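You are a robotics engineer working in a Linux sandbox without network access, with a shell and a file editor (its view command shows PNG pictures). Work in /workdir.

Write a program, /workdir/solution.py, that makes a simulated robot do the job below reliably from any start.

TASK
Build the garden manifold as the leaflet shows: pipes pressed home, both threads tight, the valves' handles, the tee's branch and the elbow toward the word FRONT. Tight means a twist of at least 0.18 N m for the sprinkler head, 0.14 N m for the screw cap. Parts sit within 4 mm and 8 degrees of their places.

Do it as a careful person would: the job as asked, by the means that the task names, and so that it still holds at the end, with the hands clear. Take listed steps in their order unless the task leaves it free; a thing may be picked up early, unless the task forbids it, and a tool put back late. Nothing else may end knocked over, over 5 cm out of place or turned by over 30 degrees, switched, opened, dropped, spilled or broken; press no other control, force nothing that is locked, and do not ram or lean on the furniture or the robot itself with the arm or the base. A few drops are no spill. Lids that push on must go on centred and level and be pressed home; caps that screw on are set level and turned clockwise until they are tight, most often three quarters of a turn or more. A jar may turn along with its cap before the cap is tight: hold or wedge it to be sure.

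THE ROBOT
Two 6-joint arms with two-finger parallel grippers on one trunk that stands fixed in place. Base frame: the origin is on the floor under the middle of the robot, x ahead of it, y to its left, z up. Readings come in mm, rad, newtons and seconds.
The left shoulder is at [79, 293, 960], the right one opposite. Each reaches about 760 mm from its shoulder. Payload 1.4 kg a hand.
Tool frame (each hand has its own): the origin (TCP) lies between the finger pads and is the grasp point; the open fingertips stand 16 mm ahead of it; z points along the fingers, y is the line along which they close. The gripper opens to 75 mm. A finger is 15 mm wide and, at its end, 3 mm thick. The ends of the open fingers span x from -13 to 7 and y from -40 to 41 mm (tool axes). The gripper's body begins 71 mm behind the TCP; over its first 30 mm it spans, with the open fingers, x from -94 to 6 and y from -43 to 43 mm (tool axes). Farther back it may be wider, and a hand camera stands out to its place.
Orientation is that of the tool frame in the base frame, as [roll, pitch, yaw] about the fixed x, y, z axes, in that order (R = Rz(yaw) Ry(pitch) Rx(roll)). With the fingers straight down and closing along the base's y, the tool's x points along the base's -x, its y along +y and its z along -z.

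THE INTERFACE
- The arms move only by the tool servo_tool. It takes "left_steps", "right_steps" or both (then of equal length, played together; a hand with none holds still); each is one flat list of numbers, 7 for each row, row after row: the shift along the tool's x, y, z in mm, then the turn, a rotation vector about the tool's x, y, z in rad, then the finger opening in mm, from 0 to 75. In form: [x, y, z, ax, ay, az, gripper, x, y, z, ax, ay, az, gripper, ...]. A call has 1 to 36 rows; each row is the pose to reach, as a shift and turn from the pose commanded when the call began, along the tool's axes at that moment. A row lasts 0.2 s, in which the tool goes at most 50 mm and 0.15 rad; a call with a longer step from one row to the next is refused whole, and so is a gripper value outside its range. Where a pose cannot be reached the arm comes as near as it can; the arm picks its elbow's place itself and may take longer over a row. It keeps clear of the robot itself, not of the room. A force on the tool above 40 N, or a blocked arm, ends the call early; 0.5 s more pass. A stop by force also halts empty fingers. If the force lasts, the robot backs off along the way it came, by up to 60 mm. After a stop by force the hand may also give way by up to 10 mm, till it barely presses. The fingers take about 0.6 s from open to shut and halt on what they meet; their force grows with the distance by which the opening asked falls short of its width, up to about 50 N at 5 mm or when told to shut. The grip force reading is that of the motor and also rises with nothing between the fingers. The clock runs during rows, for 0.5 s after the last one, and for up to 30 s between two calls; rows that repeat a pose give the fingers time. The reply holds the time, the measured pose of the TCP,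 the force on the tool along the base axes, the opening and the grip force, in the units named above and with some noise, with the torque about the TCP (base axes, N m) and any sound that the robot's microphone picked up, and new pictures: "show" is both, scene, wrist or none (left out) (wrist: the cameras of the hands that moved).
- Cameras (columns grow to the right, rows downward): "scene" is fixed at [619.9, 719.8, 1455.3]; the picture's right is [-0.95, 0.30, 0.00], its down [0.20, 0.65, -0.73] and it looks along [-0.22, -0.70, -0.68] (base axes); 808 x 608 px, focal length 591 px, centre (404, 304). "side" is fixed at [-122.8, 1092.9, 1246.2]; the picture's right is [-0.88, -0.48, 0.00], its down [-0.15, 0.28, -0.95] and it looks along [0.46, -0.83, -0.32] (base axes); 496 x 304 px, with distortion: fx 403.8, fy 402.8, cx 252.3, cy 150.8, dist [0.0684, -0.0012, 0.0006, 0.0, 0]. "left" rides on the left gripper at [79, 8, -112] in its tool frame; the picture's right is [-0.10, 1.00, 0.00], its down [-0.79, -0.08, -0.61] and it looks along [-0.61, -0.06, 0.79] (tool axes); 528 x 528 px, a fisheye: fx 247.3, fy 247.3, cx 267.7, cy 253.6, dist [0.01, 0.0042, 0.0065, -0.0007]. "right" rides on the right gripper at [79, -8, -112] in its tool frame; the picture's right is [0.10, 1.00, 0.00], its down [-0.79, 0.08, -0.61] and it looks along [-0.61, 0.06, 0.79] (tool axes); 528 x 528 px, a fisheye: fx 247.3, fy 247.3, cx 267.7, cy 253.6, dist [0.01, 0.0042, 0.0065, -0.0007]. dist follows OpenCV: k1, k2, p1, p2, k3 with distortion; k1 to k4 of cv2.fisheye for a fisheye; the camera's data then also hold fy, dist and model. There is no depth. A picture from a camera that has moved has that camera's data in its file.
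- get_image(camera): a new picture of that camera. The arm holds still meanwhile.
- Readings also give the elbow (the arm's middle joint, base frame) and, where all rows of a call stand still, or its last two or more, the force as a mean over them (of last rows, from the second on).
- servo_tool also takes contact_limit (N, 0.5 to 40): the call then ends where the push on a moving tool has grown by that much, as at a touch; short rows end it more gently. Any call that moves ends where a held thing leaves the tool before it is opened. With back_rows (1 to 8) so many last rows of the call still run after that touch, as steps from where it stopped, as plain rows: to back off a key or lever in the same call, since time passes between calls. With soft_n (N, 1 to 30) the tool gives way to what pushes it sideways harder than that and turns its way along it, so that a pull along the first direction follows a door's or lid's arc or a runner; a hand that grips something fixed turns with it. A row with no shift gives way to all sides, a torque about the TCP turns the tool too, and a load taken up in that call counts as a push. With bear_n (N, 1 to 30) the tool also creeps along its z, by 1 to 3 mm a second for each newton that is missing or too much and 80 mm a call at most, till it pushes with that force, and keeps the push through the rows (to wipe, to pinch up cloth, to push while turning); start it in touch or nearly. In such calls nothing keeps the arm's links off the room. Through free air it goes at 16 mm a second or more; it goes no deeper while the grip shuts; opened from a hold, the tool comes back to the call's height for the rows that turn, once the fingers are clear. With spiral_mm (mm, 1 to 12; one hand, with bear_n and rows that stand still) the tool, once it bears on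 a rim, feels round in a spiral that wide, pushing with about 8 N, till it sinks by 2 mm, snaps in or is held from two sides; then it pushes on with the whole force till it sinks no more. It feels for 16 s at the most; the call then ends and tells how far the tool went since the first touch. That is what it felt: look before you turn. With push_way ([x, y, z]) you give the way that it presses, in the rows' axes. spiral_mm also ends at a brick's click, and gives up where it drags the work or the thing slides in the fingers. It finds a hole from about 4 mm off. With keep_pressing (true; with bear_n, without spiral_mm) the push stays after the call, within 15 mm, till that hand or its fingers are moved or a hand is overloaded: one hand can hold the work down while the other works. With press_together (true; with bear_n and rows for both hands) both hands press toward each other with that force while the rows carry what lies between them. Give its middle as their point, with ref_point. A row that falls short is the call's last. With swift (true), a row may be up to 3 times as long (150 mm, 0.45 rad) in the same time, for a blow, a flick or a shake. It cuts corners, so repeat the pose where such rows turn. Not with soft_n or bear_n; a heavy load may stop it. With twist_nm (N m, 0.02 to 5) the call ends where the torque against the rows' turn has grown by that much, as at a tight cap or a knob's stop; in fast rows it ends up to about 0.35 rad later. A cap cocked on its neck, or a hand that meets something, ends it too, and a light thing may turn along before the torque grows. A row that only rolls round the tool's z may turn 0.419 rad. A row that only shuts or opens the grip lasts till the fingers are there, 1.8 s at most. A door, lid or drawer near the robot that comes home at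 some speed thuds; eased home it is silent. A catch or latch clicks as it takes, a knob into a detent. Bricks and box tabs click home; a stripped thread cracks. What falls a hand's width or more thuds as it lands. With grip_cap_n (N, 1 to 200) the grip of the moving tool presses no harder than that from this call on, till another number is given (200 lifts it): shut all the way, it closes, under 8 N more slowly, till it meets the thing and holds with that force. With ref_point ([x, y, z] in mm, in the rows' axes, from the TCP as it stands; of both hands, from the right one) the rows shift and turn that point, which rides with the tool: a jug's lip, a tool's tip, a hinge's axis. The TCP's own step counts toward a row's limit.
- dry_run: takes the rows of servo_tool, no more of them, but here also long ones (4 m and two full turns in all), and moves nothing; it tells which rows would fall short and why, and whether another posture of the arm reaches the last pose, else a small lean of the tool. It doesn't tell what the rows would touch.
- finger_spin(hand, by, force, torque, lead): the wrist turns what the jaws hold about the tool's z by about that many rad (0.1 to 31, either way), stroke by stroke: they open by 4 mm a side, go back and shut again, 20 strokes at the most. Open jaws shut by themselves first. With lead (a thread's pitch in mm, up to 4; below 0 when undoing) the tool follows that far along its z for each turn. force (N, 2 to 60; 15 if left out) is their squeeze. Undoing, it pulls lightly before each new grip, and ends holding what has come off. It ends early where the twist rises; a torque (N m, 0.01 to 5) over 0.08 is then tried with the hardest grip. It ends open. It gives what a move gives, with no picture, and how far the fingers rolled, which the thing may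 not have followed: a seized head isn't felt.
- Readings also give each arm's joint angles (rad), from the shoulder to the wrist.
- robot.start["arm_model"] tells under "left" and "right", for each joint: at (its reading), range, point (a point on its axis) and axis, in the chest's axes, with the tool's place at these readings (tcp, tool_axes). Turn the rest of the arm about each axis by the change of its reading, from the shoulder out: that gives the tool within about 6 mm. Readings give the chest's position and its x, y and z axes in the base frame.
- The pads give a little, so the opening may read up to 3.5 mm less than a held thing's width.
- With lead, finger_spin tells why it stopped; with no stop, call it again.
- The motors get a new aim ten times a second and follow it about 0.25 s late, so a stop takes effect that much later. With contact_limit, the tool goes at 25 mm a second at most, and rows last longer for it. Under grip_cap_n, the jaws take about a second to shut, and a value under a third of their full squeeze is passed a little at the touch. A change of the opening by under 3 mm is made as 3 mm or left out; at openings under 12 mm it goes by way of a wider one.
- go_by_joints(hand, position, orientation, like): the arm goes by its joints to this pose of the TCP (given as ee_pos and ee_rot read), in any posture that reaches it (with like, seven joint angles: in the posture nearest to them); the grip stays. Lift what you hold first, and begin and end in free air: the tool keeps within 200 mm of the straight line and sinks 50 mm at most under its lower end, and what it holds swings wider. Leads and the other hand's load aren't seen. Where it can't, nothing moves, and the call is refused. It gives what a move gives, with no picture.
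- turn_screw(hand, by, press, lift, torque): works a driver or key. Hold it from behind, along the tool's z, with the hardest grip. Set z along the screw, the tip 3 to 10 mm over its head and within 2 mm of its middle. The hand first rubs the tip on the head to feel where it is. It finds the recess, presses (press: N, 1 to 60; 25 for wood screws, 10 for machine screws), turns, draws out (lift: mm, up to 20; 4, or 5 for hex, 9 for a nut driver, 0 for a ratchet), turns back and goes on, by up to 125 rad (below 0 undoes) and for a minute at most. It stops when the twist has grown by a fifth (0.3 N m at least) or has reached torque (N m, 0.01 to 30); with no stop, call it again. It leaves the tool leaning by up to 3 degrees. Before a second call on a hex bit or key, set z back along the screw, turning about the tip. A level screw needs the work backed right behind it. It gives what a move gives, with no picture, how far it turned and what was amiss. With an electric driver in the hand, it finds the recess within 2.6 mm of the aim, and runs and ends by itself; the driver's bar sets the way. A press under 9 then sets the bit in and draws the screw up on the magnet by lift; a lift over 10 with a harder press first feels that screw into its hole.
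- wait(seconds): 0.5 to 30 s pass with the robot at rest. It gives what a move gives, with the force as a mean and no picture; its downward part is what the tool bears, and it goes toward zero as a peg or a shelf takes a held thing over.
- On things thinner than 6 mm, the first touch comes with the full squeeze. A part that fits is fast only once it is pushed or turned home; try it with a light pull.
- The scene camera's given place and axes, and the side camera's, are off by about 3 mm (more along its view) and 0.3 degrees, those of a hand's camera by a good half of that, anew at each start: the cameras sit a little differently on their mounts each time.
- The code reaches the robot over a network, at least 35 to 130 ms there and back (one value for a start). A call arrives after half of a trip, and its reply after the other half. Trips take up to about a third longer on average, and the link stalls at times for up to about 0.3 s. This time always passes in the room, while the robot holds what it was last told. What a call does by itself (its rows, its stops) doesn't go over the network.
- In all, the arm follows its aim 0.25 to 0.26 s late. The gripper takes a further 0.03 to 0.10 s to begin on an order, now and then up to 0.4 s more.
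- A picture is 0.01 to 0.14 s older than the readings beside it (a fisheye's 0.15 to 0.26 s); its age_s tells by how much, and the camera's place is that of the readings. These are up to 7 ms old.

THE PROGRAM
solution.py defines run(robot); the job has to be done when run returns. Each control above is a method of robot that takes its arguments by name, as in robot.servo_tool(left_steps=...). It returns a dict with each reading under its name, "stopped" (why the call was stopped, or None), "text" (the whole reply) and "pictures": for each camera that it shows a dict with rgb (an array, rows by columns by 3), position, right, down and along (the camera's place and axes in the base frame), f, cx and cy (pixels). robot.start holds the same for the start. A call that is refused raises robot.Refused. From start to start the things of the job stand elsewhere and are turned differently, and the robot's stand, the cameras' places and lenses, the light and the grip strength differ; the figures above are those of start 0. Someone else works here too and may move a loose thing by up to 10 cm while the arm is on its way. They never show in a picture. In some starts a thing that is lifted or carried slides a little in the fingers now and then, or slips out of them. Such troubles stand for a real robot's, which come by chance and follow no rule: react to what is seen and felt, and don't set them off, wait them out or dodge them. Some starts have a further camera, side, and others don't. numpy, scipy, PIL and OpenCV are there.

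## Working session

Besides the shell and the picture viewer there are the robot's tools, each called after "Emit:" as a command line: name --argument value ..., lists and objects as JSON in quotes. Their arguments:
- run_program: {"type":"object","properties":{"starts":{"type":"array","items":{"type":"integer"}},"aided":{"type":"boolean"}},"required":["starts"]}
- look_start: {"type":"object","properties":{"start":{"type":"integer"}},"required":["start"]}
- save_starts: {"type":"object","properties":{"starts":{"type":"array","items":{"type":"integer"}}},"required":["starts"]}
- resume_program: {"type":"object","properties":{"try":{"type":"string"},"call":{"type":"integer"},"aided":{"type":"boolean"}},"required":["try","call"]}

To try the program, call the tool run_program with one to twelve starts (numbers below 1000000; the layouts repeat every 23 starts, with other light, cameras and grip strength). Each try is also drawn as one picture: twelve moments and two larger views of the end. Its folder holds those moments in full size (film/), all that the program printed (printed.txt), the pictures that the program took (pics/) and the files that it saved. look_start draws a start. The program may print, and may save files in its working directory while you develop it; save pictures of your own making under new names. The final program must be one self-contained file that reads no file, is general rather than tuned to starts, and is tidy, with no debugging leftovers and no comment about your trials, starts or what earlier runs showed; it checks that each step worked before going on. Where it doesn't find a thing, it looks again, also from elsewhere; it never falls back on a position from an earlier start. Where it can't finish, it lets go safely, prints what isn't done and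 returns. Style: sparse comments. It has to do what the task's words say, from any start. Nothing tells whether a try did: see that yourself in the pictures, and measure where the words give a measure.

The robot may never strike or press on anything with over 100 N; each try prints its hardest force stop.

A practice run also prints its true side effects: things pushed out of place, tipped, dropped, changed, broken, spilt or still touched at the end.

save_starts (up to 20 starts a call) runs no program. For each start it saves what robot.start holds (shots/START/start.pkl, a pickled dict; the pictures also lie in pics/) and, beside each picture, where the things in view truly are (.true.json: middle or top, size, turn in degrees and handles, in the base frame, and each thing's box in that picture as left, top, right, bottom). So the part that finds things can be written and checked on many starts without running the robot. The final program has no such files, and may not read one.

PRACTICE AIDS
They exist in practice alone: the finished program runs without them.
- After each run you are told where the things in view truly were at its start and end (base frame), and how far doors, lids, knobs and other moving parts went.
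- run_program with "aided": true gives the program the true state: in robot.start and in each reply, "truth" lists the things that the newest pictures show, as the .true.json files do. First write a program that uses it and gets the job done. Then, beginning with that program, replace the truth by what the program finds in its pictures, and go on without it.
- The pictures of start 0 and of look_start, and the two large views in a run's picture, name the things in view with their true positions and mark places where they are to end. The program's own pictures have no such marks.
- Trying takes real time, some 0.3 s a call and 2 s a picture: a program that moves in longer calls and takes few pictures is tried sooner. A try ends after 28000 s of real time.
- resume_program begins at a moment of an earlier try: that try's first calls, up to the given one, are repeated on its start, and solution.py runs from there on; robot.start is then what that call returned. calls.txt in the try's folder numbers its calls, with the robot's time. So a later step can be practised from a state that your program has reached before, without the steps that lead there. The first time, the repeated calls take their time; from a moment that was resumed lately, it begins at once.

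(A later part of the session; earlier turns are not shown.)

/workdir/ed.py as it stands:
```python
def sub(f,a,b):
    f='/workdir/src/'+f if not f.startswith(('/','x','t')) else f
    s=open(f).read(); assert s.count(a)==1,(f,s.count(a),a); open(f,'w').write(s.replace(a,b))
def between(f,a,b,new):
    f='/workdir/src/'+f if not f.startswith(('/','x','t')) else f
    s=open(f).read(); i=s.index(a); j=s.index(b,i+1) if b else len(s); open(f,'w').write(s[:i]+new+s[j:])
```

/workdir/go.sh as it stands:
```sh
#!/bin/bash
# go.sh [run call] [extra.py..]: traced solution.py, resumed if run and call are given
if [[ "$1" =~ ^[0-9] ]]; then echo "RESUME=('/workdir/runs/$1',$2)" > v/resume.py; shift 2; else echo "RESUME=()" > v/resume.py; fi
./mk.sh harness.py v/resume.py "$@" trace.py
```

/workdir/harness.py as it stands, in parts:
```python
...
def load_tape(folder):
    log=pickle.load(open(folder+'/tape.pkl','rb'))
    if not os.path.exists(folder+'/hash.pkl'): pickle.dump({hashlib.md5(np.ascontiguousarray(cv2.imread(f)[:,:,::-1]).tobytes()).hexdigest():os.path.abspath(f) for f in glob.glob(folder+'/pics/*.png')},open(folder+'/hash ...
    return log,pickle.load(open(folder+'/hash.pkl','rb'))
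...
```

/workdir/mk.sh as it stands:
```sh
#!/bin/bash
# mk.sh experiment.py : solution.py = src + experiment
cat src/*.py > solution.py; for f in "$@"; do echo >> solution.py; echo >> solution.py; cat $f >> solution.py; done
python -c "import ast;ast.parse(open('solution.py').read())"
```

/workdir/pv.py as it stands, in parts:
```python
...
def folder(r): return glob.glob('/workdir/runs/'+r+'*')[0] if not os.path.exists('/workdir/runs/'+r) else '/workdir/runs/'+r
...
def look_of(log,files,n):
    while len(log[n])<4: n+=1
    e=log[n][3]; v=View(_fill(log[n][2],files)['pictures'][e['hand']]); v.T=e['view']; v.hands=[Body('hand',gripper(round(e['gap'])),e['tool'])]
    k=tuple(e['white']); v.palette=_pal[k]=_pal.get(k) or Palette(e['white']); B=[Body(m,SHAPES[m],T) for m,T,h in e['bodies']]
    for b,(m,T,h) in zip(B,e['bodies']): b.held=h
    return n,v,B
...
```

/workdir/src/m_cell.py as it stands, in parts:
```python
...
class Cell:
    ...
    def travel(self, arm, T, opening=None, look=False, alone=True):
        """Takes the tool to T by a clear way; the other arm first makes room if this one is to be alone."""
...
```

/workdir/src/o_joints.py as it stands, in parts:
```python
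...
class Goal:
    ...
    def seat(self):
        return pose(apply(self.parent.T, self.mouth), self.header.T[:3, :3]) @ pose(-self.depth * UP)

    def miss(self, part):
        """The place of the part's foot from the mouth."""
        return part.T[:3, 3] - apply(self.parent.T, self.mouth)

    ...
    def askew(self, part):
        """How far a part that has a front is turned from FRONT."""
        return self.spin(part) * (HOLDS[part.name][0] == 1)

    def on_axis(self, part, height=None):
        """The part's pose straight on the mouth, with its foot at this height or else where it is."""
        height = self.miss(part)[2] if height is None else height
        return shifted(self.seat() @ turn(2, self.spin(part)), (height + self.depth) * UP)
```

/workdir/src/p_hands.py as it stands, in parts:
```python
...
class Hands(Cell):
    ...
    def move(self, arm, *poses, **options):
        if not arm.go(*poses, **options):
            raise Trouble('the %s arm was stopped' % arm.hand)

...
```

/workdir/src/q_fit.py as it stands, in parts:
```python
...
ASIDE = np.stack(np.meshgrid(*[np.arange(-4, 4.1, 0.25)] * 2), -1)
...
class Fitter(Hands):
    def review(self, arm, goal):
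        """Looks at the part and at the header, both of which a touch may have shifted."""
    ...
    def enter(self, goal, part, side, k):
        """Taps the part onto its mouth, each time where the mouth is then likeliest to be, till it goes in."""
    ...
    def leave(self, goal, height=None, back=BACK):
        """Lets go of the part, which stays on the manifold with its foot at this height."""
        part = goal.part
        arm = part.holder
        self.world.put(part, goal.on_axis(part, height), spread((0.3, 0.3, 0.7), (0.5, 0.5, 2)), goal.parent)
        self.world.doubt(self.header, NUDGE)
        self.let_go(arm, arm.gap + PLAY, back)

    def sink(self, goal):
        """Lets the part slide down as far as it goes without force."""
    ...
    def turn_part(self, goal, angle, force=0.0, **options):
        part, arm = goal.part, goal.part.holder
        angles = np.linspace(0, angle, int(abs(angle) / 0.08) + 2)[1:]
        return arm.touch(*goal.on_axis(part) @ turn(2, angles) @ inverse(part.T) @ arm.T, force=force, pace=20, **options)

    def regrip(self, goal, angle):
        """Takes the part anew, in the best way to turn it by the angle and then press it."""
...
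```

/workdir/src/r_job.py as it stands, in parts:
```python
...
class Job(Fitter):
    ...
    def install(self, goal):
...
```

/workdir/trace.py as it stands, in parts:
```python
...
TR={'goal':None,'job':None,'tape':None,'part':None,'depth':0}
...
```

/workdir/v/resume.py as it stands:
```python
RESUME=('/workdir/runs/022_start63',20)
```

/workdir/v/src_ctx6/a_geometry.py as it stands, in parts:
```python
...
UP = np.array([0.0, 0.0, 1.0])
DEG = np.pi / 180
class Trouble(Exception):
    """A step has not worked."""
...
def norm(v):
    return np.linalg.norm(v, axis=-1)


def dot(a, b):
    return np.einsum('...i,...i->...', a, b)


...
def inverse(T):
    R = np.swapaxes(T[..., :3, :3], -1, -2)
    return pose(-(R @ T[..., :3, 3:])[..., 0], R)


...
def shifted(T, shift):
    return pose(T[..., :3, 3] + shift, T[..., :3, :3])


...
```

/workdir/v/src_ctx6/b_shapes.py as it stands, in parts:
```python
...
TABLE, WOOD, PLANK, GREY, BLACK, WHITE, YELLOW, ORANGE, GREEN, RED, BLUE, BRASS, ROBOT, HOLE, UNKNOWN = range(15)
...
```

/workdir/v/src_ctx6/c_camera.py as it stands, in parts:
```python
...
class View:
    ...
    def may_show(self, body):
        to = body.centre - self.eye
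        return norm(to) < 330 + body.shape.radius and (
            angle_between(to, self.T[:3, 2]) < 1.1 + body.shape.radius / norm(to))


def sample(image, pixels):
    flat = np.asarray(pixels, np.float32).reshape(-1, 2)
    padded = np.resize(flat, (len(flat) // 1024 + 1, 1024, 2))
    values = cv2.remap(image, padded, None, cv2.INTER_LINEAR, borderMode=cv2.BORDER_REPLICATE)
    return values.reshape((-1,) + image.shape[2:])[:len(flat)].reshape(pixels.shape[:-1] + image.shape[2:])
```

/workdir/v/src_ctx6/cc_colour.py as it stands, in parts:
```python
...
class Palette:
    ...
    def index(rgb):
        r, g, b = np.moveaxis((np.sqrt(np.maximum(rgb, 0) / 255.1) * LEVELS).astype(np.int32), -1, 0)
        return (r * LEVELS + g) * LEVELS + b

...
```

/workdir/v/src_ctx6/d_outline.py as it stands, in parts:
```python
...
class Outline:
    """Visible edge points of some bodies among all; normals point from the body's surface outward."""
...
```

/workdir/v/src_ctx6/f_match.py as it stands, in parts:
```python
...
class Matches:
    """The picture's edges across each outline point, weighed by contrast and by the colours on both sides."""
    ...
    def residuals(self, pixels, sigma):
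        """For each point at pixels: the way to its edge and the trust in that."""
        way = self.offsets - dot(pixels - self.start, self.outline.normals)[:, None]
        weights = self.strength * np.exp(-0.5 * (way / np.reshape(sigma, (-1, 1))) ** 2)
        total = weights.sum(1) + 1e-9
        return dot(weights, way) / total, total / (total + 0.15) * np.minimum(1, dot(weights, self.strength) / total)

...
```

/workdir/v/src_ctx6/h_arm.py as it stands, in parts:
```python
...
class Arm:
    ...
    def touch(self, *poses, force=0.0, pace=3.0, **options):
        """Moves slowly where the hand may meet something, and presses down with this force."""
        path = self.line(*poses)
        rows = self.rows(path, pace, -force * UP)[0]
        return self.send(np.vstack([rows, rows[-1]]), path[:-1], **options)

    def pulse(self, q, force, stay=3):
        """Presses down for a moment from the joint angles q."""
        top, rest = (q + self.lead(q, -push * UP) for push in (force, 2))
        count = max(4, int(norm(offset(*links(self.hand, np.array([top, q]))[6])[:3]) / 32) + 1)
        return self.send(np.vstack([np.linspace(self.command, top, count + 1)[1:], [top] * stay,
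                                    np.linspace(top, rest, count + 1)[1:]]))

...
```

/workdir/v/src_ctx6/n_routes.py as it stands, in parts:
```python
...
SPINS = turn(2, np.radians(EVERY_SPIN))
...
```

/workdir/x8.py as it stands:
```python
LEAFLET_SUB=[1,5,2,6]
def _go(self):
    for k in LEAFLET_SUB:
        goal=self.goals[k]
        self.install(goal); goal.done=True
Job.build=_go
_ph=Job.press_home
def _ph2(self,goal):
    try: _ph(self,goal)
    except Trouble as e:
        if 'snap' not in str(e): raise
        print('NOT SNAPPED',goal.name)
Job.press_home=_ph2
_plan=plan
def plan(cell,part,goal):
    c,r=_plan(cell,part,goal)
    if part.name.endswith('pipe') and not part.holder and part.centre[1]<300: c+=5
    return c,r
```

View /workdir/v/b.png

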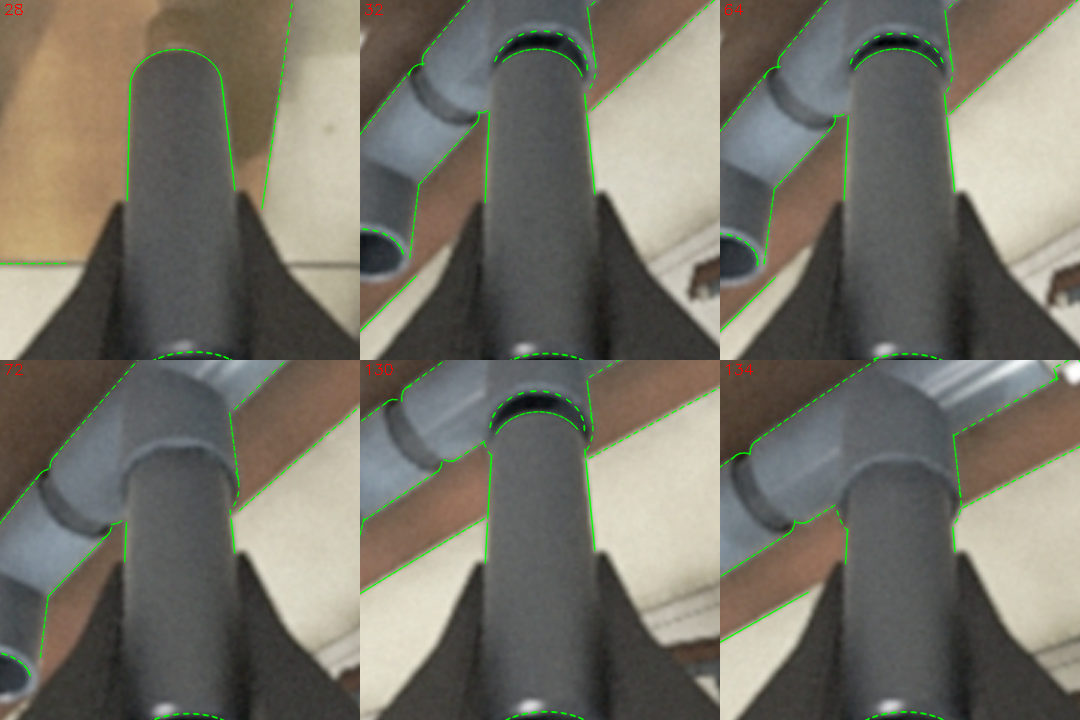

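View /workdir/v/a.png

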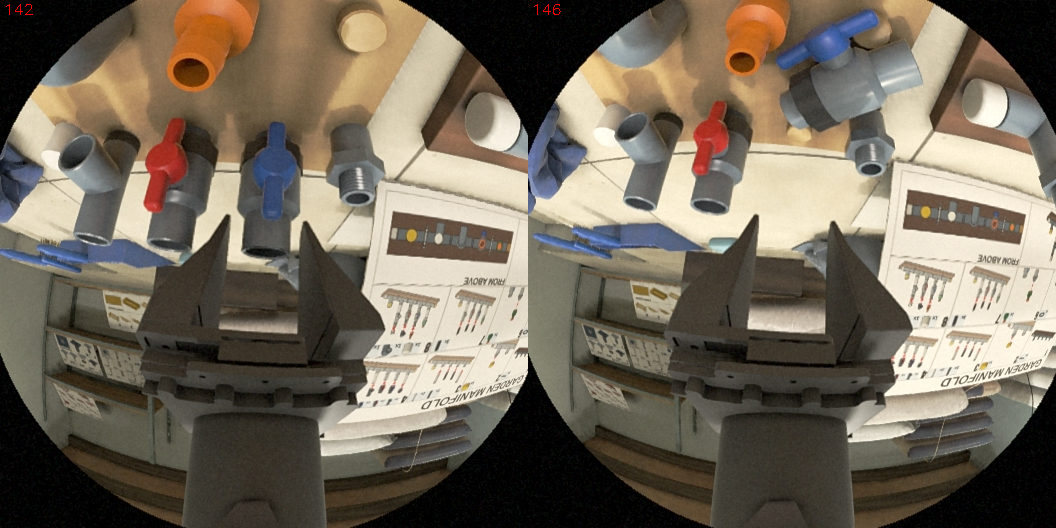

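```bash
cd /workdir && export OMP_NUM_THREADS=1 OPENBLAS_NUM_THREADS=1 && python - <<'E'
from ed import *
between('q_fit.py','    def enter(self','    def leave','''    def enter(self, goal, part, side, k):
        """Taps the part onto its mouth, each time where the mouth is then likeliest to be, till it goes in."""
        arm = self.arms[side]

        def aim(height, aside=(0, 0)):
            return shifted(goal.seat() @ SPINS[k], [*aside, goal.depth + height]) @ inverse(part.T) @ arm.T

        self.travel(arm, aim(24))
        creep, belief = np.zeros(2), (1 + dot(ASIDE, ASIDE) / 1.5) ** -2
        for _ in range(8):
            self.review(arm, goal)
            self.move(arm, aim(8), pace=6, look=True)
            for _ in range(3):
                aside = ASIDE.reshape(-1, 2)[cv2.GaussianBlur(belief, (0, 0), 2.5).argmax()]
                for _ in range(3):
                    self.move(arm, shifted(arm.T, 4 * UP), aim(12, aside - creep), aim(3.5, aside - creep), pace=4)
                    over = goal.miss(part)[:2]
                    creep += 0.6 * np.clip(over - aside, -2, 2)
                    if norm(over - aside) < 0.7:
                        break
                arm.touch(shifted(arm.T, -(goal.miss(part)[2] + 4.5) * UP))
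                *landed, height = goal.miss(part)
                if height < -3 and norm(landed) < 4.5:
                    goal.part = part
                    return
                belief *= 1 - 0.75 * np.exp(-dot(ASIDE - over, ASIDE - over) / 0.8)
            self.move(arm, shifted(arm.T, 6 * UP), aim(18), pace=6)
        raise Trouble('the %s does not go into its place' % part.name)

''')
between('q_fit.py','    def sink(self','    def turn_part','''    def sink(self, goal):
        """Lets the part slide down as far as it goes with little force."""
        part, arm = goal.part, goal.part.holder
        for force in (0, 4, 8):
            arm.touch(goal.on_axis(part, -goal.depth) @ inverse(part.T) @ arm.T, force=force)
            if goal.miss(part)[2] < 3 - goal.depth:
                break
        self.review(arm, goal)
        if goal.miss(part)[2] > -8:
            self.move(arm, shifted(arm.T, 25 * UP), pace=6)
            goal.part = None
            raise Trouble('the %s sticks on its way in' % part.name)

''')
E
sed -i 's/LEAFLET_SUB=.*/LEAFLET_SUB=[0,4,1,5]/' x8.py; ./go.sh 022_start63 20 x8.py
cat > t12.py <<'E'
from pv import *
import collections
for r in sys.argv[1:]:
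    log,files=load_tape(folder(r)); acc=collections.defaultdict(list)
    for n in sorted(log):
        if len(log[n])<4: continue
        n,v,B=look_of(log,files,n); S=[b for b in B if v.may_show(b) and norm(b.centre-v.eye)<230 and not b.name.endswith('board') and b.name!='header' and not b.held]
        if not S: continue
        o=Outline(v,S,B+v.hands)
        if not len(o.owner): continue
        m=Matches(v,o,2); way,trust=m.residuals(o.pixels,1.0)
        pol=np.log((sample(v.rgb,o.pixels+2.5*o.normals).mean(1)+10)/(sample(v.rgb,o.pixels-2.5*o.normals).mean(1)+10))
        for b in S:
            k=(o.owner==B.index(b))&(trust>.4)&(o.inner!=HOLE)&(o.outer!=HOLE)
            if k.sum()>15: acc[b.name]+=list(np.c_[way[k],pol[k],np.full(k.sum(),norm(b.centre-v.eye))])
    print(r,' '.join('%s:%.2f(%.1f)'%(k[:6],np.median(np.array(a)[:,0]),np.median(np.array(a)[:,1])) for k,a in sorted(acc.items())))
    A=np.vstack(list(acc.values())); print('   by polarity',[(lo,round(np.median(A[(A[:,1]>lo)&(A[:,1]<lo+.4),0]),2)) for lo in (-1.2,-.8,-.4,0,.4,.8,1.2) if ((A[:,1]>lo)&(A[:,1]<lo+.4)).sum()>50])
E
python t12.py 022_start55 022_start60 022_start63 022_start68 021_start60
```

```text
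022_start55 blue v:0.13(0.8) hose t:0.11(0.6) long p:0.06(0.7) red va:-0.06(0.8) screw :0.20(-0.3) short :0.00(0.8) sprink:-0.09(0.5) stub p:-0.03(0.9) washer:-0.01(0.7)
   by polarity [(-1.2, np.float64(0.01)), (-0.8, np.float64(0.43)), (-0.4, np.float64(0.14)), (0, np.float64(-0.09)), (0.4, np.float64(-0.04)), (0.8, np.float64(0.03)), (1.2, np.float64(0.12))]
022_start60 adapto:-0.06(0.0) blue v:0.10(0.9) elbow:-0.22(0.2) hose t:0.16(-0.1) long p:0.04(0.3) red va:-0.07(0.9) short :-0.06(0.6) stub p:0.00(0.7) tee:-0.13(0.9)
   by polarity [(-1.2, np.float64(0.05)), (-0.8, np.float64(0.06)), (-0.4, np.float64(0.07)), (0, np.float64(-0.15)), (0.4, np.float64(0.04)), (0.8, np.float64(0.03)), (1.2, np.float64(0.02))]
022_start63 adapto:-0.01(0.6) blue v:0.05(0.8) elbow:-0.03(0.5) hose t:-0.00(-0.1) long p:0.11(0.4) red va:-0.02(0.5) short :0.13(0.8) sprink:0.01(-0.2) stop e:-0.13(-0.2) stub p:0.05(0.7) tee:-0.02(0.5) washer:0.17(0.5)
   by polarity [(-1.2, np.float64(-0.03)), (-0.8, np.float64(0.1)), (-0.4, np.float64(0.04)), (0, np.float64(-0.03)), (0.4, np.float64(0.03)), (0.8, np.float64(0.08)), (1.2, np.float64(0.02))]
022_start68 adapto:0.22(0.4) blue v:-0.05(1.0) hose t:0.24(-0.2) long p:0.00(0.4) red va:0.06(0.8) short :0.08(0.7) sprink:-0.02(0.3) stop e:0.00(-0.3) stub p:0.04(0.9) tee:0.04(0.6)
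   by polarity [(-1.2, np.float64(0.07)), (-0.8, np.float64(0.11)), (-0.4, np.float64(0.15)), (0, np.float64(-0.11)), (0.4, np.float64(0.01)), (0.8, np.float64(0.09)), (1.2, np.float64(0.15))]
021_start60 adapto:-0.01(0.4) blue v:0.13(0.1) hose t:0.02(0.0) screw :0.01(0.4) sprink:0.00(0.6) stop e:0.11(-0.4) washer:-0.03(0.8)
   by polarity [(-0.8, np.float64(0.13)), (-0.4, np.float64(0.08)), (0, np.float64(-0.01)), (0.4, np.float64(-0.04)), (0.8, np.float64(0.0))]
```

Emit:
resume_program --try "022_start63" --call 20 --aided true

```text
start 63: the program ran to its end; ended at 433 s after 136 calls; force stops 1, the hardest at 42 N; side effects: none; picture: runs/025_start63/film.png
truly, at the start (base frame, mm): manifold header middle [418.0, -41.0, 767.0], turned -84.0 degrees; threaded adaptor middle [501.0, -313.0, 752.0], turned -92.0 degrees; rubber washer middle [331.0, -351.0, 738.0], turned -94.0 degrees; blue-handled stop valve middle [506.0, -362.0, 768.0], turned -94.0 degrees; red-handled stop valve middle [502.0, -417.0, 768.0], turned -94.0 degrees; banded tee middle [495.0, -471.0, 768.0], turned -94.0 degrees; hose tail middle [421.0, -384.0, 756.0], turned -94.0 degrees; spout elbow middle [403.0, -438.0, 756.0], turned -94.0 degrees; stop end middle [490.0, -516.0, 744.0], turned -106.0 degrees; long pipe middle [524.0, 328.0, 786.0], turned -89.0 degrees; short pipe middle [461.0, 327.0, 769.0], turned -89.0 degrees; short pipe middle [429.0, 263.0, 769.0], turned -89.0 degrees; long pipe middle [492.0, 264.0, 786.0], turned -89.0 degrees; sprinkler head middle [328.0, -405.0, 751.0], turned -94.0 degrees; screw cap middle [281.0, -453.0, 736.0], turned 154.0 degrees; stub pipe middle [335.0, 325.0, 760.0], turned -89.0 degrees
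truly, at the end (base frame, mm): manifold header middle [418.0, -41.0, 767.0], turned -84.0 degrees; threaded adaptor middle [400.0, 128.0, 885.0], turned -39.0 degrees; rubber washer middle [331.0, -351.0, 738.0], turned -94.0 degrees; blue-handled stop valve middle [400.0, 43.0, 866.0], turned -85.0 degrees; red-handled stop valve middle [502.0, -417.0, 768.0], turned -94.0 degrees; banded tee middle [495.0, -471.0, 768.0], turned -94.0 degrees; hose tail middle [421.0, -384.0, 756.0], turned -94.0 degrees; spout elbow middle [403.0, -438.0, 756.0], turned -94.0 degrees; stop end middle [490.0, -516.0, 744.0], turned -106.0 degrees; long pipe middle [400.0, 128.0, 828.0], turned -127.0 degrees; short pipe middle [409.0, 44.0, 810.0], turned -137.0 degrees; short pipe middle [429.0, 263.0, 769.0], turned -89.0 degrees; long pipe middle [492.0, 264.0, 786.0], turned -89.0 degrees; sprinkler head middle [328.0, -405.0, 751.0], turned -94.0 degrees; screw cap middle [281.0, -453.0, 736.0], turned 154.0 degrees; stub pipe middle [335.0, 325.0, 760.0], turned -89.0 degrees
```

```bash
cd /workdir && grep -v "sure \|grasp<\|close_in<" runs/025_start63/out.txt | cut -c1-165 | head -150
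```

```text
>install #20 t=125 == long pipe
 >grab #20 t=125 long pipe L at(525 327 728) axis(0.0 0.0 1.0) tilt6 reach466 grip(0 0 68) cost0.2 play16
    21r travel<park g75.0 F(-0 0 -1) Tz-0.04
    22l travel<grab g38.1 F(-4 0 0) Tz-0.02 s56 T(-0.9 1.2 -0.2) t0 y-89.0
    23l grab<take g38.1 F(1 -0 0) Tz0.02 s57 T(-0.6 1.0 -0.5) t0 y-89.0
    29l take<advance g20.7 F(-0 1 -1) Tz-0.02
    30l watch<take g20.7 F(0 0 -0) Tz0.01 hand(2.8 0.2 11.6) s44 T(-0.8 0.6 -0.3) t1 y-88.0
 >enter #30 t=147 
    31l travel<enter g20.7 F(2 -0 0) Tz0.00 miss(-0.0 2.1 22.0) lean0.2
    32l watch<review g20.7 F(1 -0 -0) Tz0.02 miss(-0.1 1.8 22.2) lean0.2 hand(3.5 0.2 10.4) s55 T(0.9 -0.7 -2.1) t1 y-127.0 |65 T(2.2 0.4 0.1) t0 y-84.0
    33l enter<advance g20.7 F(1 0 -0) Tz-0.05 miss(-0.6 1.7 6.9) lean0.0 hand(3.9 0.2 9.9) s55 T(1.4 -0.5 -2.8) t1 y-127.0 |63 T(2.4 0.4 0.1) t0 y-84.0
    34l enter<advance g20.7 F(0 1 -0) Tz0.03 miss(1.1 -0.5 4.5) lean0.4
    35l enter<advance g20.7 F(-1 1 0) Tz0.01 miss(0.1 0.1 1.6) lean0.5
    36l touch<enter g20.7 F(0 -0 1) Tz-0.01 miss(-0.1 -0.1 -5.3) lean0.6
 >press_home #36 t=160 
    37l touch<sink g20.7 F(0 0 3) Tz0.01 miss(-0.5 0.5 -19.6) lean0.4
    38l review<sink g20.7 F(0 -0 6) Tz0.03 miss(-0.3 0.0 -19.9) lean0.3 hand(3.8 0.2 9.8) s51 T(1.8 -1.0 -2.1) t1 y-127.0 |64 T(2.5 0.3 0.1) t0 y-84.0
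    39l pulse12<press g20.7 F(-1 -0 3) Tz0.05 miss(-0.6 -0.2 -19.8) lean0.3
    40l pulse16<press g20.7 F(-2 1 2) Tz0.01 miss(-0.6 0.3 -19.7) lean0.4
    41l pulse20<press g20.7 F(1 0 4) Tz-0.05 miss(-1.3 0.4 -21.0) lean0.5 HEARD snap
  >leave #41 t=172 
    42l let_go<leave g36.7 F(1 -0 0) Tz0.00 miss(-0.3 -0.0 -22.3) lean0.7
    43l let_go<leave g36.7 F(-1 0 -1) Tz0.03 miss(-0.3 0.0 -22.1) lean0.6 s60 T(0.9 0.1 -1.1) t0 y-127.0 |62 T(2.7 0.5 0.0) t0 y-84.0
>install #43 t=175 == adaptor
 >grab #43 t=175 adaptor R at(499 -314 727) axis(0.0 0.0 1.0) tilt29 reach436 grip(-0 -4 34) cost0.6 play16
    44l travel<park g36.7 F(2 0 1) Tz0.00
    45r travel<grab g47.0 F(1 -0 2) Tz0.00 s69 T(3.2 1.2 0.8) t0 y-92.0
    46r grab<take g47.0 F(-1 -0 1) Tz-0.03 s64 T(3.6 1.3 0.5) t0 y-92.0
    52r take<advance g30.5 F(1 -0 -1) Tz-0.03
    53r watch<take g30.5 F(-0 -0 -2) Tz0.00 hand(4.0 -0.2 10.7) s73 T(3.9 1.6 0.7) t0 y-92.0
 >enter #53 t=195 
    54r travel<enter g30.5 F(1 0 0) Tz-0.02 miss(2.2 0.7 25.1) lean0.6
    55r watch<review g30.5 F(1 1 -0) Tz0.01 miss(1.7 0.3 25.9) lean0.6 hand(4.0 -0.2 10.4) s60 T(-0.7 -0.0 -0.8) t1 y-39.0 |72 T(2.3 0.5 0.1) t0 y-84.0
    56r enter<advance g30.5 F(2 2 0) Tz-0.02 miss(0.3 -1.9 6.7) lean0.9 hand(4.0 -0.2 10.5) s64 T(-0.5 0.1 -0.4) t2 y-39.0 |60 T(2.4 0.5 0.1) t0 y-84.0
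    57r enter<advance g30.5 F(1 1 1) Tz-0.01 miss(1.2 0.2 5.6) lean0.5
    58r enter<advance g30.5 F(2 2 1) Tz0.03 miss(-0.7 -2.2 0.3) lean0.6
    59r enter<advance g30.5 F(2 2 0) Tz-0.03 miss(0.4 -0.2 -0.6) lean0.8
    60r touch<enter g30.5 F(2 2 0) Tz0.02 miss(0.1 -0.2 -4.2) lean0.7
 >press_home #60 t=211 
    61r touch<sink g30.5 F(1 0 0) Tz0.03 miss(0.5 -0.1 -20.3) lean0.7
    62r review<sink g30.5 F(1 1 0) Tz0.01 miss(-0.1 -0.2 -20.7) lean0.7 hand(3.9 -0.1 10.6) s57 T(-0.2 0.7 0.1) t1 y-39.0 |38 T(2.5 0.7 0.1) t0 y-84.0
    63r pulse12<press g30.5 F(0 2 2) Tz0.00 miss(-0.7 -0.4 -23.9) lean1.3
    64r pulse16<press g30.5 F(1 0 1) Tz-0.09 miss(-0.8 -0.2 -24.2) lean1.3
    65r pulse20<press g30.5 F(1 -0 2) Tz-0.04 miss(-0.4 -0.1 -24.7) lean1.1
    66r pulse24<press g30.5 F(1 -0 3) Tz0.01 miss(-0.8 0.2 -24.6) lean0.7
    67r pulse28<press g30.5 F(-0 -1 6) Tz0.05 miss(-1.1 1.1 -26.0) lean0.5 STOP stopped in row 9 (right hand): the arm was blocked; the commanded pose is now the mea
  >leave #67 t=230 
    68r let_go<leave g46.5 F(-0 -1 1) Tz0.01 miss(-0.2 -0.0 -22.3) lean0.5
    69r let_go<leave g46.5 F(0 1 -0) Tz-0.02 miss(-0.1 -0.1 -23.1) lean0.6 s64 T(0.0 0.4 -0.0) t0 y-39.0 |59 T(2.9 0.6 0.1) t0 y-84.0
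  >regrip #69 t=233 
   >grab #69 t=233 adaptor L at(400 128 862) axis(0.0 -0.0 1.0) tilt6 reach381 grip(0 0 28) cost0.2 play16
    70r travel<park g46.5 F(1 -1 -0) Tz-0.01 miss(-0.1 -0.1 -23.1) lean0.6
    71l travel<grab g46.8 F(1 -0 0) Tz0.00 miss(0.5 0.2 -23.0) lean0.2 s63 T(-0.4 0.2 -0.3) t0 y-39.0 |56 T(2.7 0.7 0.1) t0 y-84.0
    72l grab<regrip g46.8 F(-0 -0 1) Tz0.01 miss(0.4 0.2 -23.1) lean0.3 s70 T(-0.3 0.4 -0.4) t0 y-39.0 |59 T(2.8 0.8 0.1) t0 y-84.0
    78l touch<sink g30.5 F(-1 1 0) Tz0.00 miss(0.1 0.7 -22.9) lean0.6
    79l review<sink g30.5 F(-2 1 0) Tz0.01 miss(-0.2 0.2 -23.5) lean0.9 hand(0.7 0.1 3.3) s43 T(-0.6 0.2 -0.1) t1 y-39.0 |54 T(2.1 0.6 0.0) t0 y-84.0
    80l pulse12<press g30.2 F(-0 -1 3) Tz0.00 miss(-0.0 0.2 -23.8) lean0.9
    81l pulse16<press g30.2 F(-2 0 2) Tz-0.01 miss(-0.4 -0.0 -23.7) lean0.9
    82l pulse20<press g30.2 F(2 -1 4) Tz-0.01 miss(0.1 0.5 -23.7) lean0.9
    83l pulse24<press g30.2 F(1 -1 4) Tz-0.02 miss(0.2 -0.0 -23.7) lean0.9
    84l pulse28<press g30.2 F(1 -1 2) Tz0.00 miss(0.4 0.1 -23.5) lean0.9
    85l pulse32<press g30.2 F(-2 -0 2) Tz0.00 miss(0.4 0.7 -23.8) lean0.9
    86l pulse36<press g30.2 F(-1 -0 2) Tz0.02 miss(0.1 0.6 -23.8) lean0.9
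    87l pulse40<press g30.2 F(0 -0 4) Tz-0.04 miss(-0.4 0.5 -24.4) lean0.9 STOP stopped in row 6 (left hand): the force on the tool passed its limit at 42 N (the rea
  >leave #87 t=275 
    88l let_go<leave g46.2 F(0 0 -0) Tz-0.03 miss(-0.3 -0.0 -22.3) lean0.8
    89l let_go<leave g46.2 F(-1 0 0) Tz-0.02 miss(-0.3 0.1 -22.7) lean0.7 s65 T(-0.6 -0.1 -0.5) t0 y-39.0 |49 T(2.1 0.6 0.0) t0 y-84.0
NOT SNAPPED adaptor
>install #89 t=278 == short pipe
 >grab #89 t=278 short pipe L at(461 327 727) axis(0.0 0.0 1.0) tilt6 reach403 grip(0 0 54) cost0.1 play16
    90l travel<grab g37.2 F(0 -1 1) Tz0.02 s42 T(-1.0 -0.1 1.7) t0 y-89.0
    91l grab<take g37.2 F(-0 -1 0) Tz0.01 s38 T(-0.9 0.0 1.2) t0 y-89.0
    95l take<advance g20.7 F(0 -0 -1) Tz-0.02
    96l watch<take g20.7 F(-0 -0 0) Tz0.00 hand(1.6 -0.0 12.4) s30 T(-2.0 1.0 0.9) t0 y-89.0
 >regain #96 t=292 
 >enter #96 t=292 
    97l travel<enter g20.7 F(1 -1 1) Tz0.00 miss(-1.6 -0.3 22.5) lean0.6
    98l watch<review g20.7 F(0 0 0) Tz0.02 miss(-1.9 1.4 23.3) lean0.5 hand(2.4 -0.1 11.0) s44 T(0.6 0.2 -0.6) t1 y-137.0 |65 T(2.1 1.1 -0.1) t0 y-84.0
    99l enter<advance g20.7 F(-1 0 0) Tz0.01 miss(-0.4 -0.3 8.8) lean0.6 hand(2.8 -0.1 10.4) s51 T(1.0 0.5 -1.1) t1 y-137.0 |64 T(2.1 1.1 -0.1) t0 y-84.0
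    100l enter<advance g20.7 F(1 0 -0) Tz0.01 miss(-0.4 0.4 2.6) lean0.7
    101l touch<enter g20.7 F(-1 1 3) Tz0.00 miss(-0.5 -0.0 -0.4) lean0.7
    102l enter<advance g20.7 F(-2 -0 1) Tz0.04 miss(-1.0 1.1 2.7) lean1.2
    103l enter<advance g20.7 F(0 -0 0) Tz0.00 miss(2.6 -2.9 5.9) lean0.8
    104l enter<advance g20.7 F(0 0 0) Tz0.02 miss(0.1 -0.6 2.8) lean0.8
    105l touch<enter g20.7 F(0 -0 0) Tz-0.01 miss(-0.0 0.0 -4.8) lean0.8
 >press_home #105 t=313 
    106l touch<sink g20.7 F(-1 -0 4) Tz-0.02 miss(-0.5 0.1 -20.5) lean0.8
    107l review<sink g20.7 F(-1 0 3) Tz-0.01 miss(-0.5 -0.0 -20.4) lean0.7 hand(2.9 -0.2 10.1) s38 T(1.0 0.1 -2.0) t1 y-137.0 |61 T(2.0 1.0 -0.1) t0 y-84.0
    108l pulse12<press g20.7 F(-1 0 4) Tz-0.01 miss(-0.4 0.2 -20.4) lean0.6
    109l pulse16<press g20.7 F(-2 0 0) Tz0.01 miss(-0.6 0.4 -20.4) lean0.8
    110l pulse20<press g20.7 F(-0 -1 2) Tz-0.01 miss(-0.9 0.3 -21.6) lean1.0 HEARD snap
  >leave #110 t=325 
    111l let_go<leave g36.7 F(0 0 1) Tz0.05 miss(-0.3 -0.1 -22.3) lean0.8
    112l let_go<leave g36.7 F(-1 -0 -0) Tz0.00 miss(-0.3 -0.0 -22.8) lean0.7 s46 T(0.6 0.1 -0.6) t0 y-137.0 |64 T(1.8 0.9 -0.1) t0 y-84.0
>install #112 t=328 == blue valve
 >grab #112 t=328 blue valve R at(510 -364 728) axis(0.0 -0.0 1.0) tilt36 reach454 grip(-0 -2 71) cost0.2 play16
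    113l travel<park g36.7 F(2 -0 0) Tz0.01
    114r travel<grab g42.3 F(-0 -0 1) Tz0.03 s63 T(1.6 2.1 1.3) t0 y-94.0
    115r grab<take g42.3 F(-1 1 1) Tz0.01 s62 T(1.7 2.1 1.2) t0 y-94.0
    121r take<advance g25.8 F(0 -0 -2) Tz0.03
    122r watch<take g25.8 F(1 1 -2) Tz0.00 hand(24.7 -0.3 25.9) s10 T(4.0 1.6 -13.9) t3 y-93.0
 >regain #122 t=349 
 >enter #122 t=349 
    123r travel<enter g25.8 F(1 1 0) Tz0.04 miss(-3.2 -0.6 20.9) lean1.3 askew0.6
    124r watch<review g25.8 F(0 0 -1) Tz0.02 miss(-1.9 -2.3 21.5) lean1.4 askew0.6 hand(32.2 -0.2 38.9) s69 T(-1.4 -0.8 0.1) t1 y-83.0 |84 T(2.2 0.5 0.0) t0 y-84.0
    125r enter<advance g25.8 F(-0 1 -2) Tz0.02 miss(-3.6 -4.3 4.1) lean1.6 askew0.2 hand(32.2 -0.2 38.8) s64 T(-1.8 0.3 0.4) t1 y-84.0 |87 T(2.3 0.8 0.0) t0 y-84.0
    126r enter<advance g25.8 F(0 1 -1) Tz0.03 miss(-1.7 -1.5 0.8) lean0.9 askew0.1
    127r enter<advance g25.8 F(0 0 -1) Tz0.00 miss(-0.4 0.2 1.5) lean0.8 askew0.0
    128r touch<enter g25.8 F(-0 -0 -0) Tz0.03 miss(-0.0 -0.0 -5.6) lean0.7 askew-0.0
 >press_home #128 t=363 
    129r touch<sink g25.8 F(0 1 2) Tz0.04 miss(0.6 0.3 -24.3) lean0.6 askew0.0
    130r review<sink g25.8 F(1 0 2) Tz0.02 miss(0.2 -0.2 -24.1) lean0.9 askew0.1 hand(32.3 -0.2 38.7) s67 T(-1.5 0.7 0.7) t0 y-84.0 |86 T(2.1 0.9 0.1) t0 y-84.0
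    131r pulse12<press g25.8 F(-1 -0 2) Tz0.00 miss(1.4 -1.1 -24.5) lean0.6 askew-0.1
    132r pulse16<press g25.8 F(-2 -1 3) Tz-0.04 miss(1.8 -1.2 -24.8) lean0.5 askew-0.2
    133r pulse20<press g25.8 F(-0 1 5) Tz-0.01 miss(2.4 -1.1 -24.5) lean0.5 askew-0.2
    134r pulse24<press g25.8 F(-1 -1 2) Tz0.00 miss(3.0 -1.9 -24.7) lean0.7 askew-0.4
    135r pulse28<press g25.8 F(-2 -2 4) Tz0.00 miss(2.6 -1.6 -25.1) lean0.7 askew-0.4
    136r pulse32<press g25.8 F(-1 1 4) Tz-0.04 miss(5.7 -3.0 -25.5) lean1.5 askew-0.8 STOP stopped in row 10 (right hand): the arm was blocked; the commanded pose is
  >leave #136 t=385 
    137r let_go<leave g42.0 F(0 -1 1) Tz-0.02 miss(-0.2 -0.1 -22.3) lean0.6 askew-0.8
    138r let_go<leave g42.0 F(1 -0 -1) Tz0.01 miss(-0.3 -0.1 -23.4) lean0.7 askew-0.7 s69 T(-1.0 1.1 0.4) t0 y-85.0 |86 T(2.2 1.2 0.1) t0 y-84.0
  >regrip #138 t=388 
   >grab #138 t=388 blue valve L at(408 43 827) axis(0.0 0.0 1.0) tilt6 reach432 grip(-0 -1 47) cost0.2 play16
    139r travel<park g42.0 F(1 0 1) Tz-0.03 miss(-0.3 -0.1 -23.4) lean0.7 askew-0.7
    140l travel<grab g52.6 F(1 -0 -1) Tz-0.01 miss(-0.5 -0.2 -23.6) lean0.3 askew-0.8 s57 T(-0.7 1.2 0.6) t0 y-85.0 |0 T(2.2 1.3 0.0) t0 y-84.0
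    141l grab<regrip g52.6 F(0 0 0) Tz-0.03 miss(-0.1 -0.2 -23.7) lean0.1 askew-0.8 s54 T(-1.0 1.2 0.7) t0 y-85.0 |0 T(2.2 1.4 0.0) t0 y-84.0
    145l touch<sink g36.1 F(-2 1 -0) Tz0.02 miss(-0.5 0.6 -24.7) lean0.9 askew-0.6
    146l review<sink g36.1 F(-2 0 -0) Tz0.01 miss(-0.3 0.1 -23.3) lean1.0 askew-1.1 hand(7.9 0.2 6.0) s41 T(-1.6 0.4 0.3) t1 y-85.0 |0 T(2.0 1.1 0.0) t0 y-84.0
    147l pulse12<press g36.1 F(-0 0 3) Tz0.01 miss(-0.1 0.3 -23.5) lean1.1 askew-1.0
    148l pulse16<press g36.1 F(0 -1 3) Tz-0.03 miss(0.1 0.4 -23.9) lean0.9 askew-0.9
    149l pulse20<press g36.1 F(1 -0 3) Tz0.02 miss(0.1 0.4 -23.8) lean0.9 askew-1.0
    150l pulse24<press g36.1 F(0 -1 3) Tz0.01 miss(0.0 0.5 -23.6) lean1.0 askew-1.0
    151l pulse28<press g36.1 F(-1 -0 2) Tz-0.02 miss(0.3 0.9 -23.6) lean1.0 askew-0.8
    152l pulse32<press g36.1 F(0 -1 5) Tz0.03 miss(0.2 0.7 -24.0) lean0.9 askew-0.8
    153l pulse36<press g36.1 F(0 -0 3) Tz-0.01 miss(-0.1 1.0 -24.2) lean1.0 askew-0.9 STOP stopped in row 7 (left hand): the arm was blocked; the commanded pose is n
  >leave #153 t=426 
    154l let_go<leave g52.1 F(0 -0 2) Tz0.00 miss(-0.3 -0.1 -22.3) lean0.9 askew-0.9
    155l let_go<leave g52.1 F(-1 1 -1) Tz0.00 miss(-0.3 -0.1 -23.1) lean0.3 askew-1.0 s55 T(-1.4 0.8 0.2) t0 y-85.0 |0 T(1.7 1.2 -0.1) t0 y-84.0
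NOT SNAPPED blue valve
>withdraw #155 t=428 
    156l travel<park g52.1 F(0 1 0) Tz0.03 miss(-0.3 -0.1 -23.1) lean0.3 askew-1.0
END calls 156 clock 433.1 cpu 16
```

```bash
cd /workdir && cp runs/025_start63/end.pkl runs/025_start63/s155.pkl && cat > x9.py <<'E'
def _go(self):
    goal=self.goals[5]; TR['goal']=goal; part=goal.part
    self.regrip(goal,-53*DEG); arm=part.holder; arm.sounds=''
    def lift(h): arm.touch(goal.on_axis(part,h)@inverse(part.T)@arm.T)
    for target in (-53,0):
        lift(-12); self.turn_part(goal,target*DEG-goal.askew(part)); self.sink(goal); arm.pulse(arm.q,26); self.review(arm,goal)
        if 'snap' in arm.sounds: break
    self.leave(goal,-goal.depth)
    for k in (10,13,8,9):
        goal=self.goals[k]
        self.install(goal); goal.done=True
Job.build=_go
_ph=Job.press_home
def _ph2(self,goal):
    try: _ph(self,goal)
    except Trouble as e:
        if 'snap' not in str(e): raise
        print('NOT SNAPPED',goal.name)
Job.press_home=_ph2
def _press(self,goal):
    arm=goal.part.holder; q=arm.q
    for force in (16,22,28):
        if 'snap' in arm.sounds or not arm.pulse(q,force): break
    print('SNAP' if 'snap' in arm.sounds else 'NO SNAP'); return True
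Job.press=_press
E
./go.sh 025_start63 155 x9.py
```

```text
(no output)
```

Emit:
resume_program --try "025_start63" --call 155 --aided true

```text
start 63: the program ran to its end; ended at 1478 s after 345 calls; force stops 1, the hardest at 42 N; side effects: none; picture: runs/026_start63/film.png
truly, at the start (base frame, mm): manifold header middle [418.0, -41.0, 767.0], turned -84.0 degrees; threaded adaptor middle [501.0, -313.0, 752.0], turned -92.0 degrees; rubber washer middle [331.0, -351.0, 738.0], turned -94.0 degrees; blue-handled stop valve middle [506.0, -362.0, 768.0], turned -94.0 degrees; red-handled stop valve middle [502.0, -417.0, 768.0], turned -94.0 degrees; banded tee middle [495.0, -471.0, 768.0], turned -94.0 degrees; hose tail middle [421.0, -384.0, 756.0], turned -94.0 degrees; spout elbow middle [403.0, -438.0, 756.0], turned -94.0 degrees; stop end middle [490.0, -516.0, 744.0], turned -106.0 degrees; long pipe middle [524.0, 328.0, 786.0], turned -89.0 degrees; short pipe middle [461.0, 327.0, 769.0], turned -89.0 degrees; short pipe middle [429.0, 263.0, 769.0], turned -89.0 degrees; long pipe middle [492.0, 264.0, 786.0], turned -89.0 degrees; sprinkler head middle [328.0, -405.0, 751.0], turned -94.0 degrees; screw cap middle [281.0, -453.0, 736.0], turned 154.0 degrees; stub pipe middle [335.0, 325.0, 760.0], turned -89.0 degrees
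truly, at the end (base frame, mm): manifold header middle [345.0, -58.0, 767.0], turned -37.0 degrees; threaded adaptor middle [209.0, 43.0, 885.0], turned 55.0 degrees; rubber washer middle [209.0, 43.0, 896.0], turned 116.0 degrees; blue-handled stop valve middle [268.0, -7.0, 866.0], turned -90.0 degrees; red-handled stop valve middle [502.0, -417.0, 768.0], turned -94.0 degrees; banded tee middle [495.0, -471.0, 768.0], turned -94.0 degrees; hose tail middle [277.0, -7.0, 947.0], turned -50.0 degrees; spout elbow middle [403.0, -438.0, 756.0], turned -94.0 degrees; stop end middle [490.0, -516.0, 744.0], turned -106.0 degrees; long pipe middle [209.0, 43.0, 828.0], turned -80.0 degrees; short pipe middle [277.0, -8.0, 810.0], turned -90.0 degrees; short pipe middle [429.0, 263.0, 769.0], turned -89.0 degrees; long pipe middle [492.0, 264.0, 786.0], turned -89.0 degrees; sprinkler head middle [209.0, 43.0, 925.0], turned 52.0 degrees; screw cap middle [281.0, -453.0, 736.0], turned 154.0 degrees; stub pipe middle [335.0, 325.0, 760.0], turned -89.0 degrees
```

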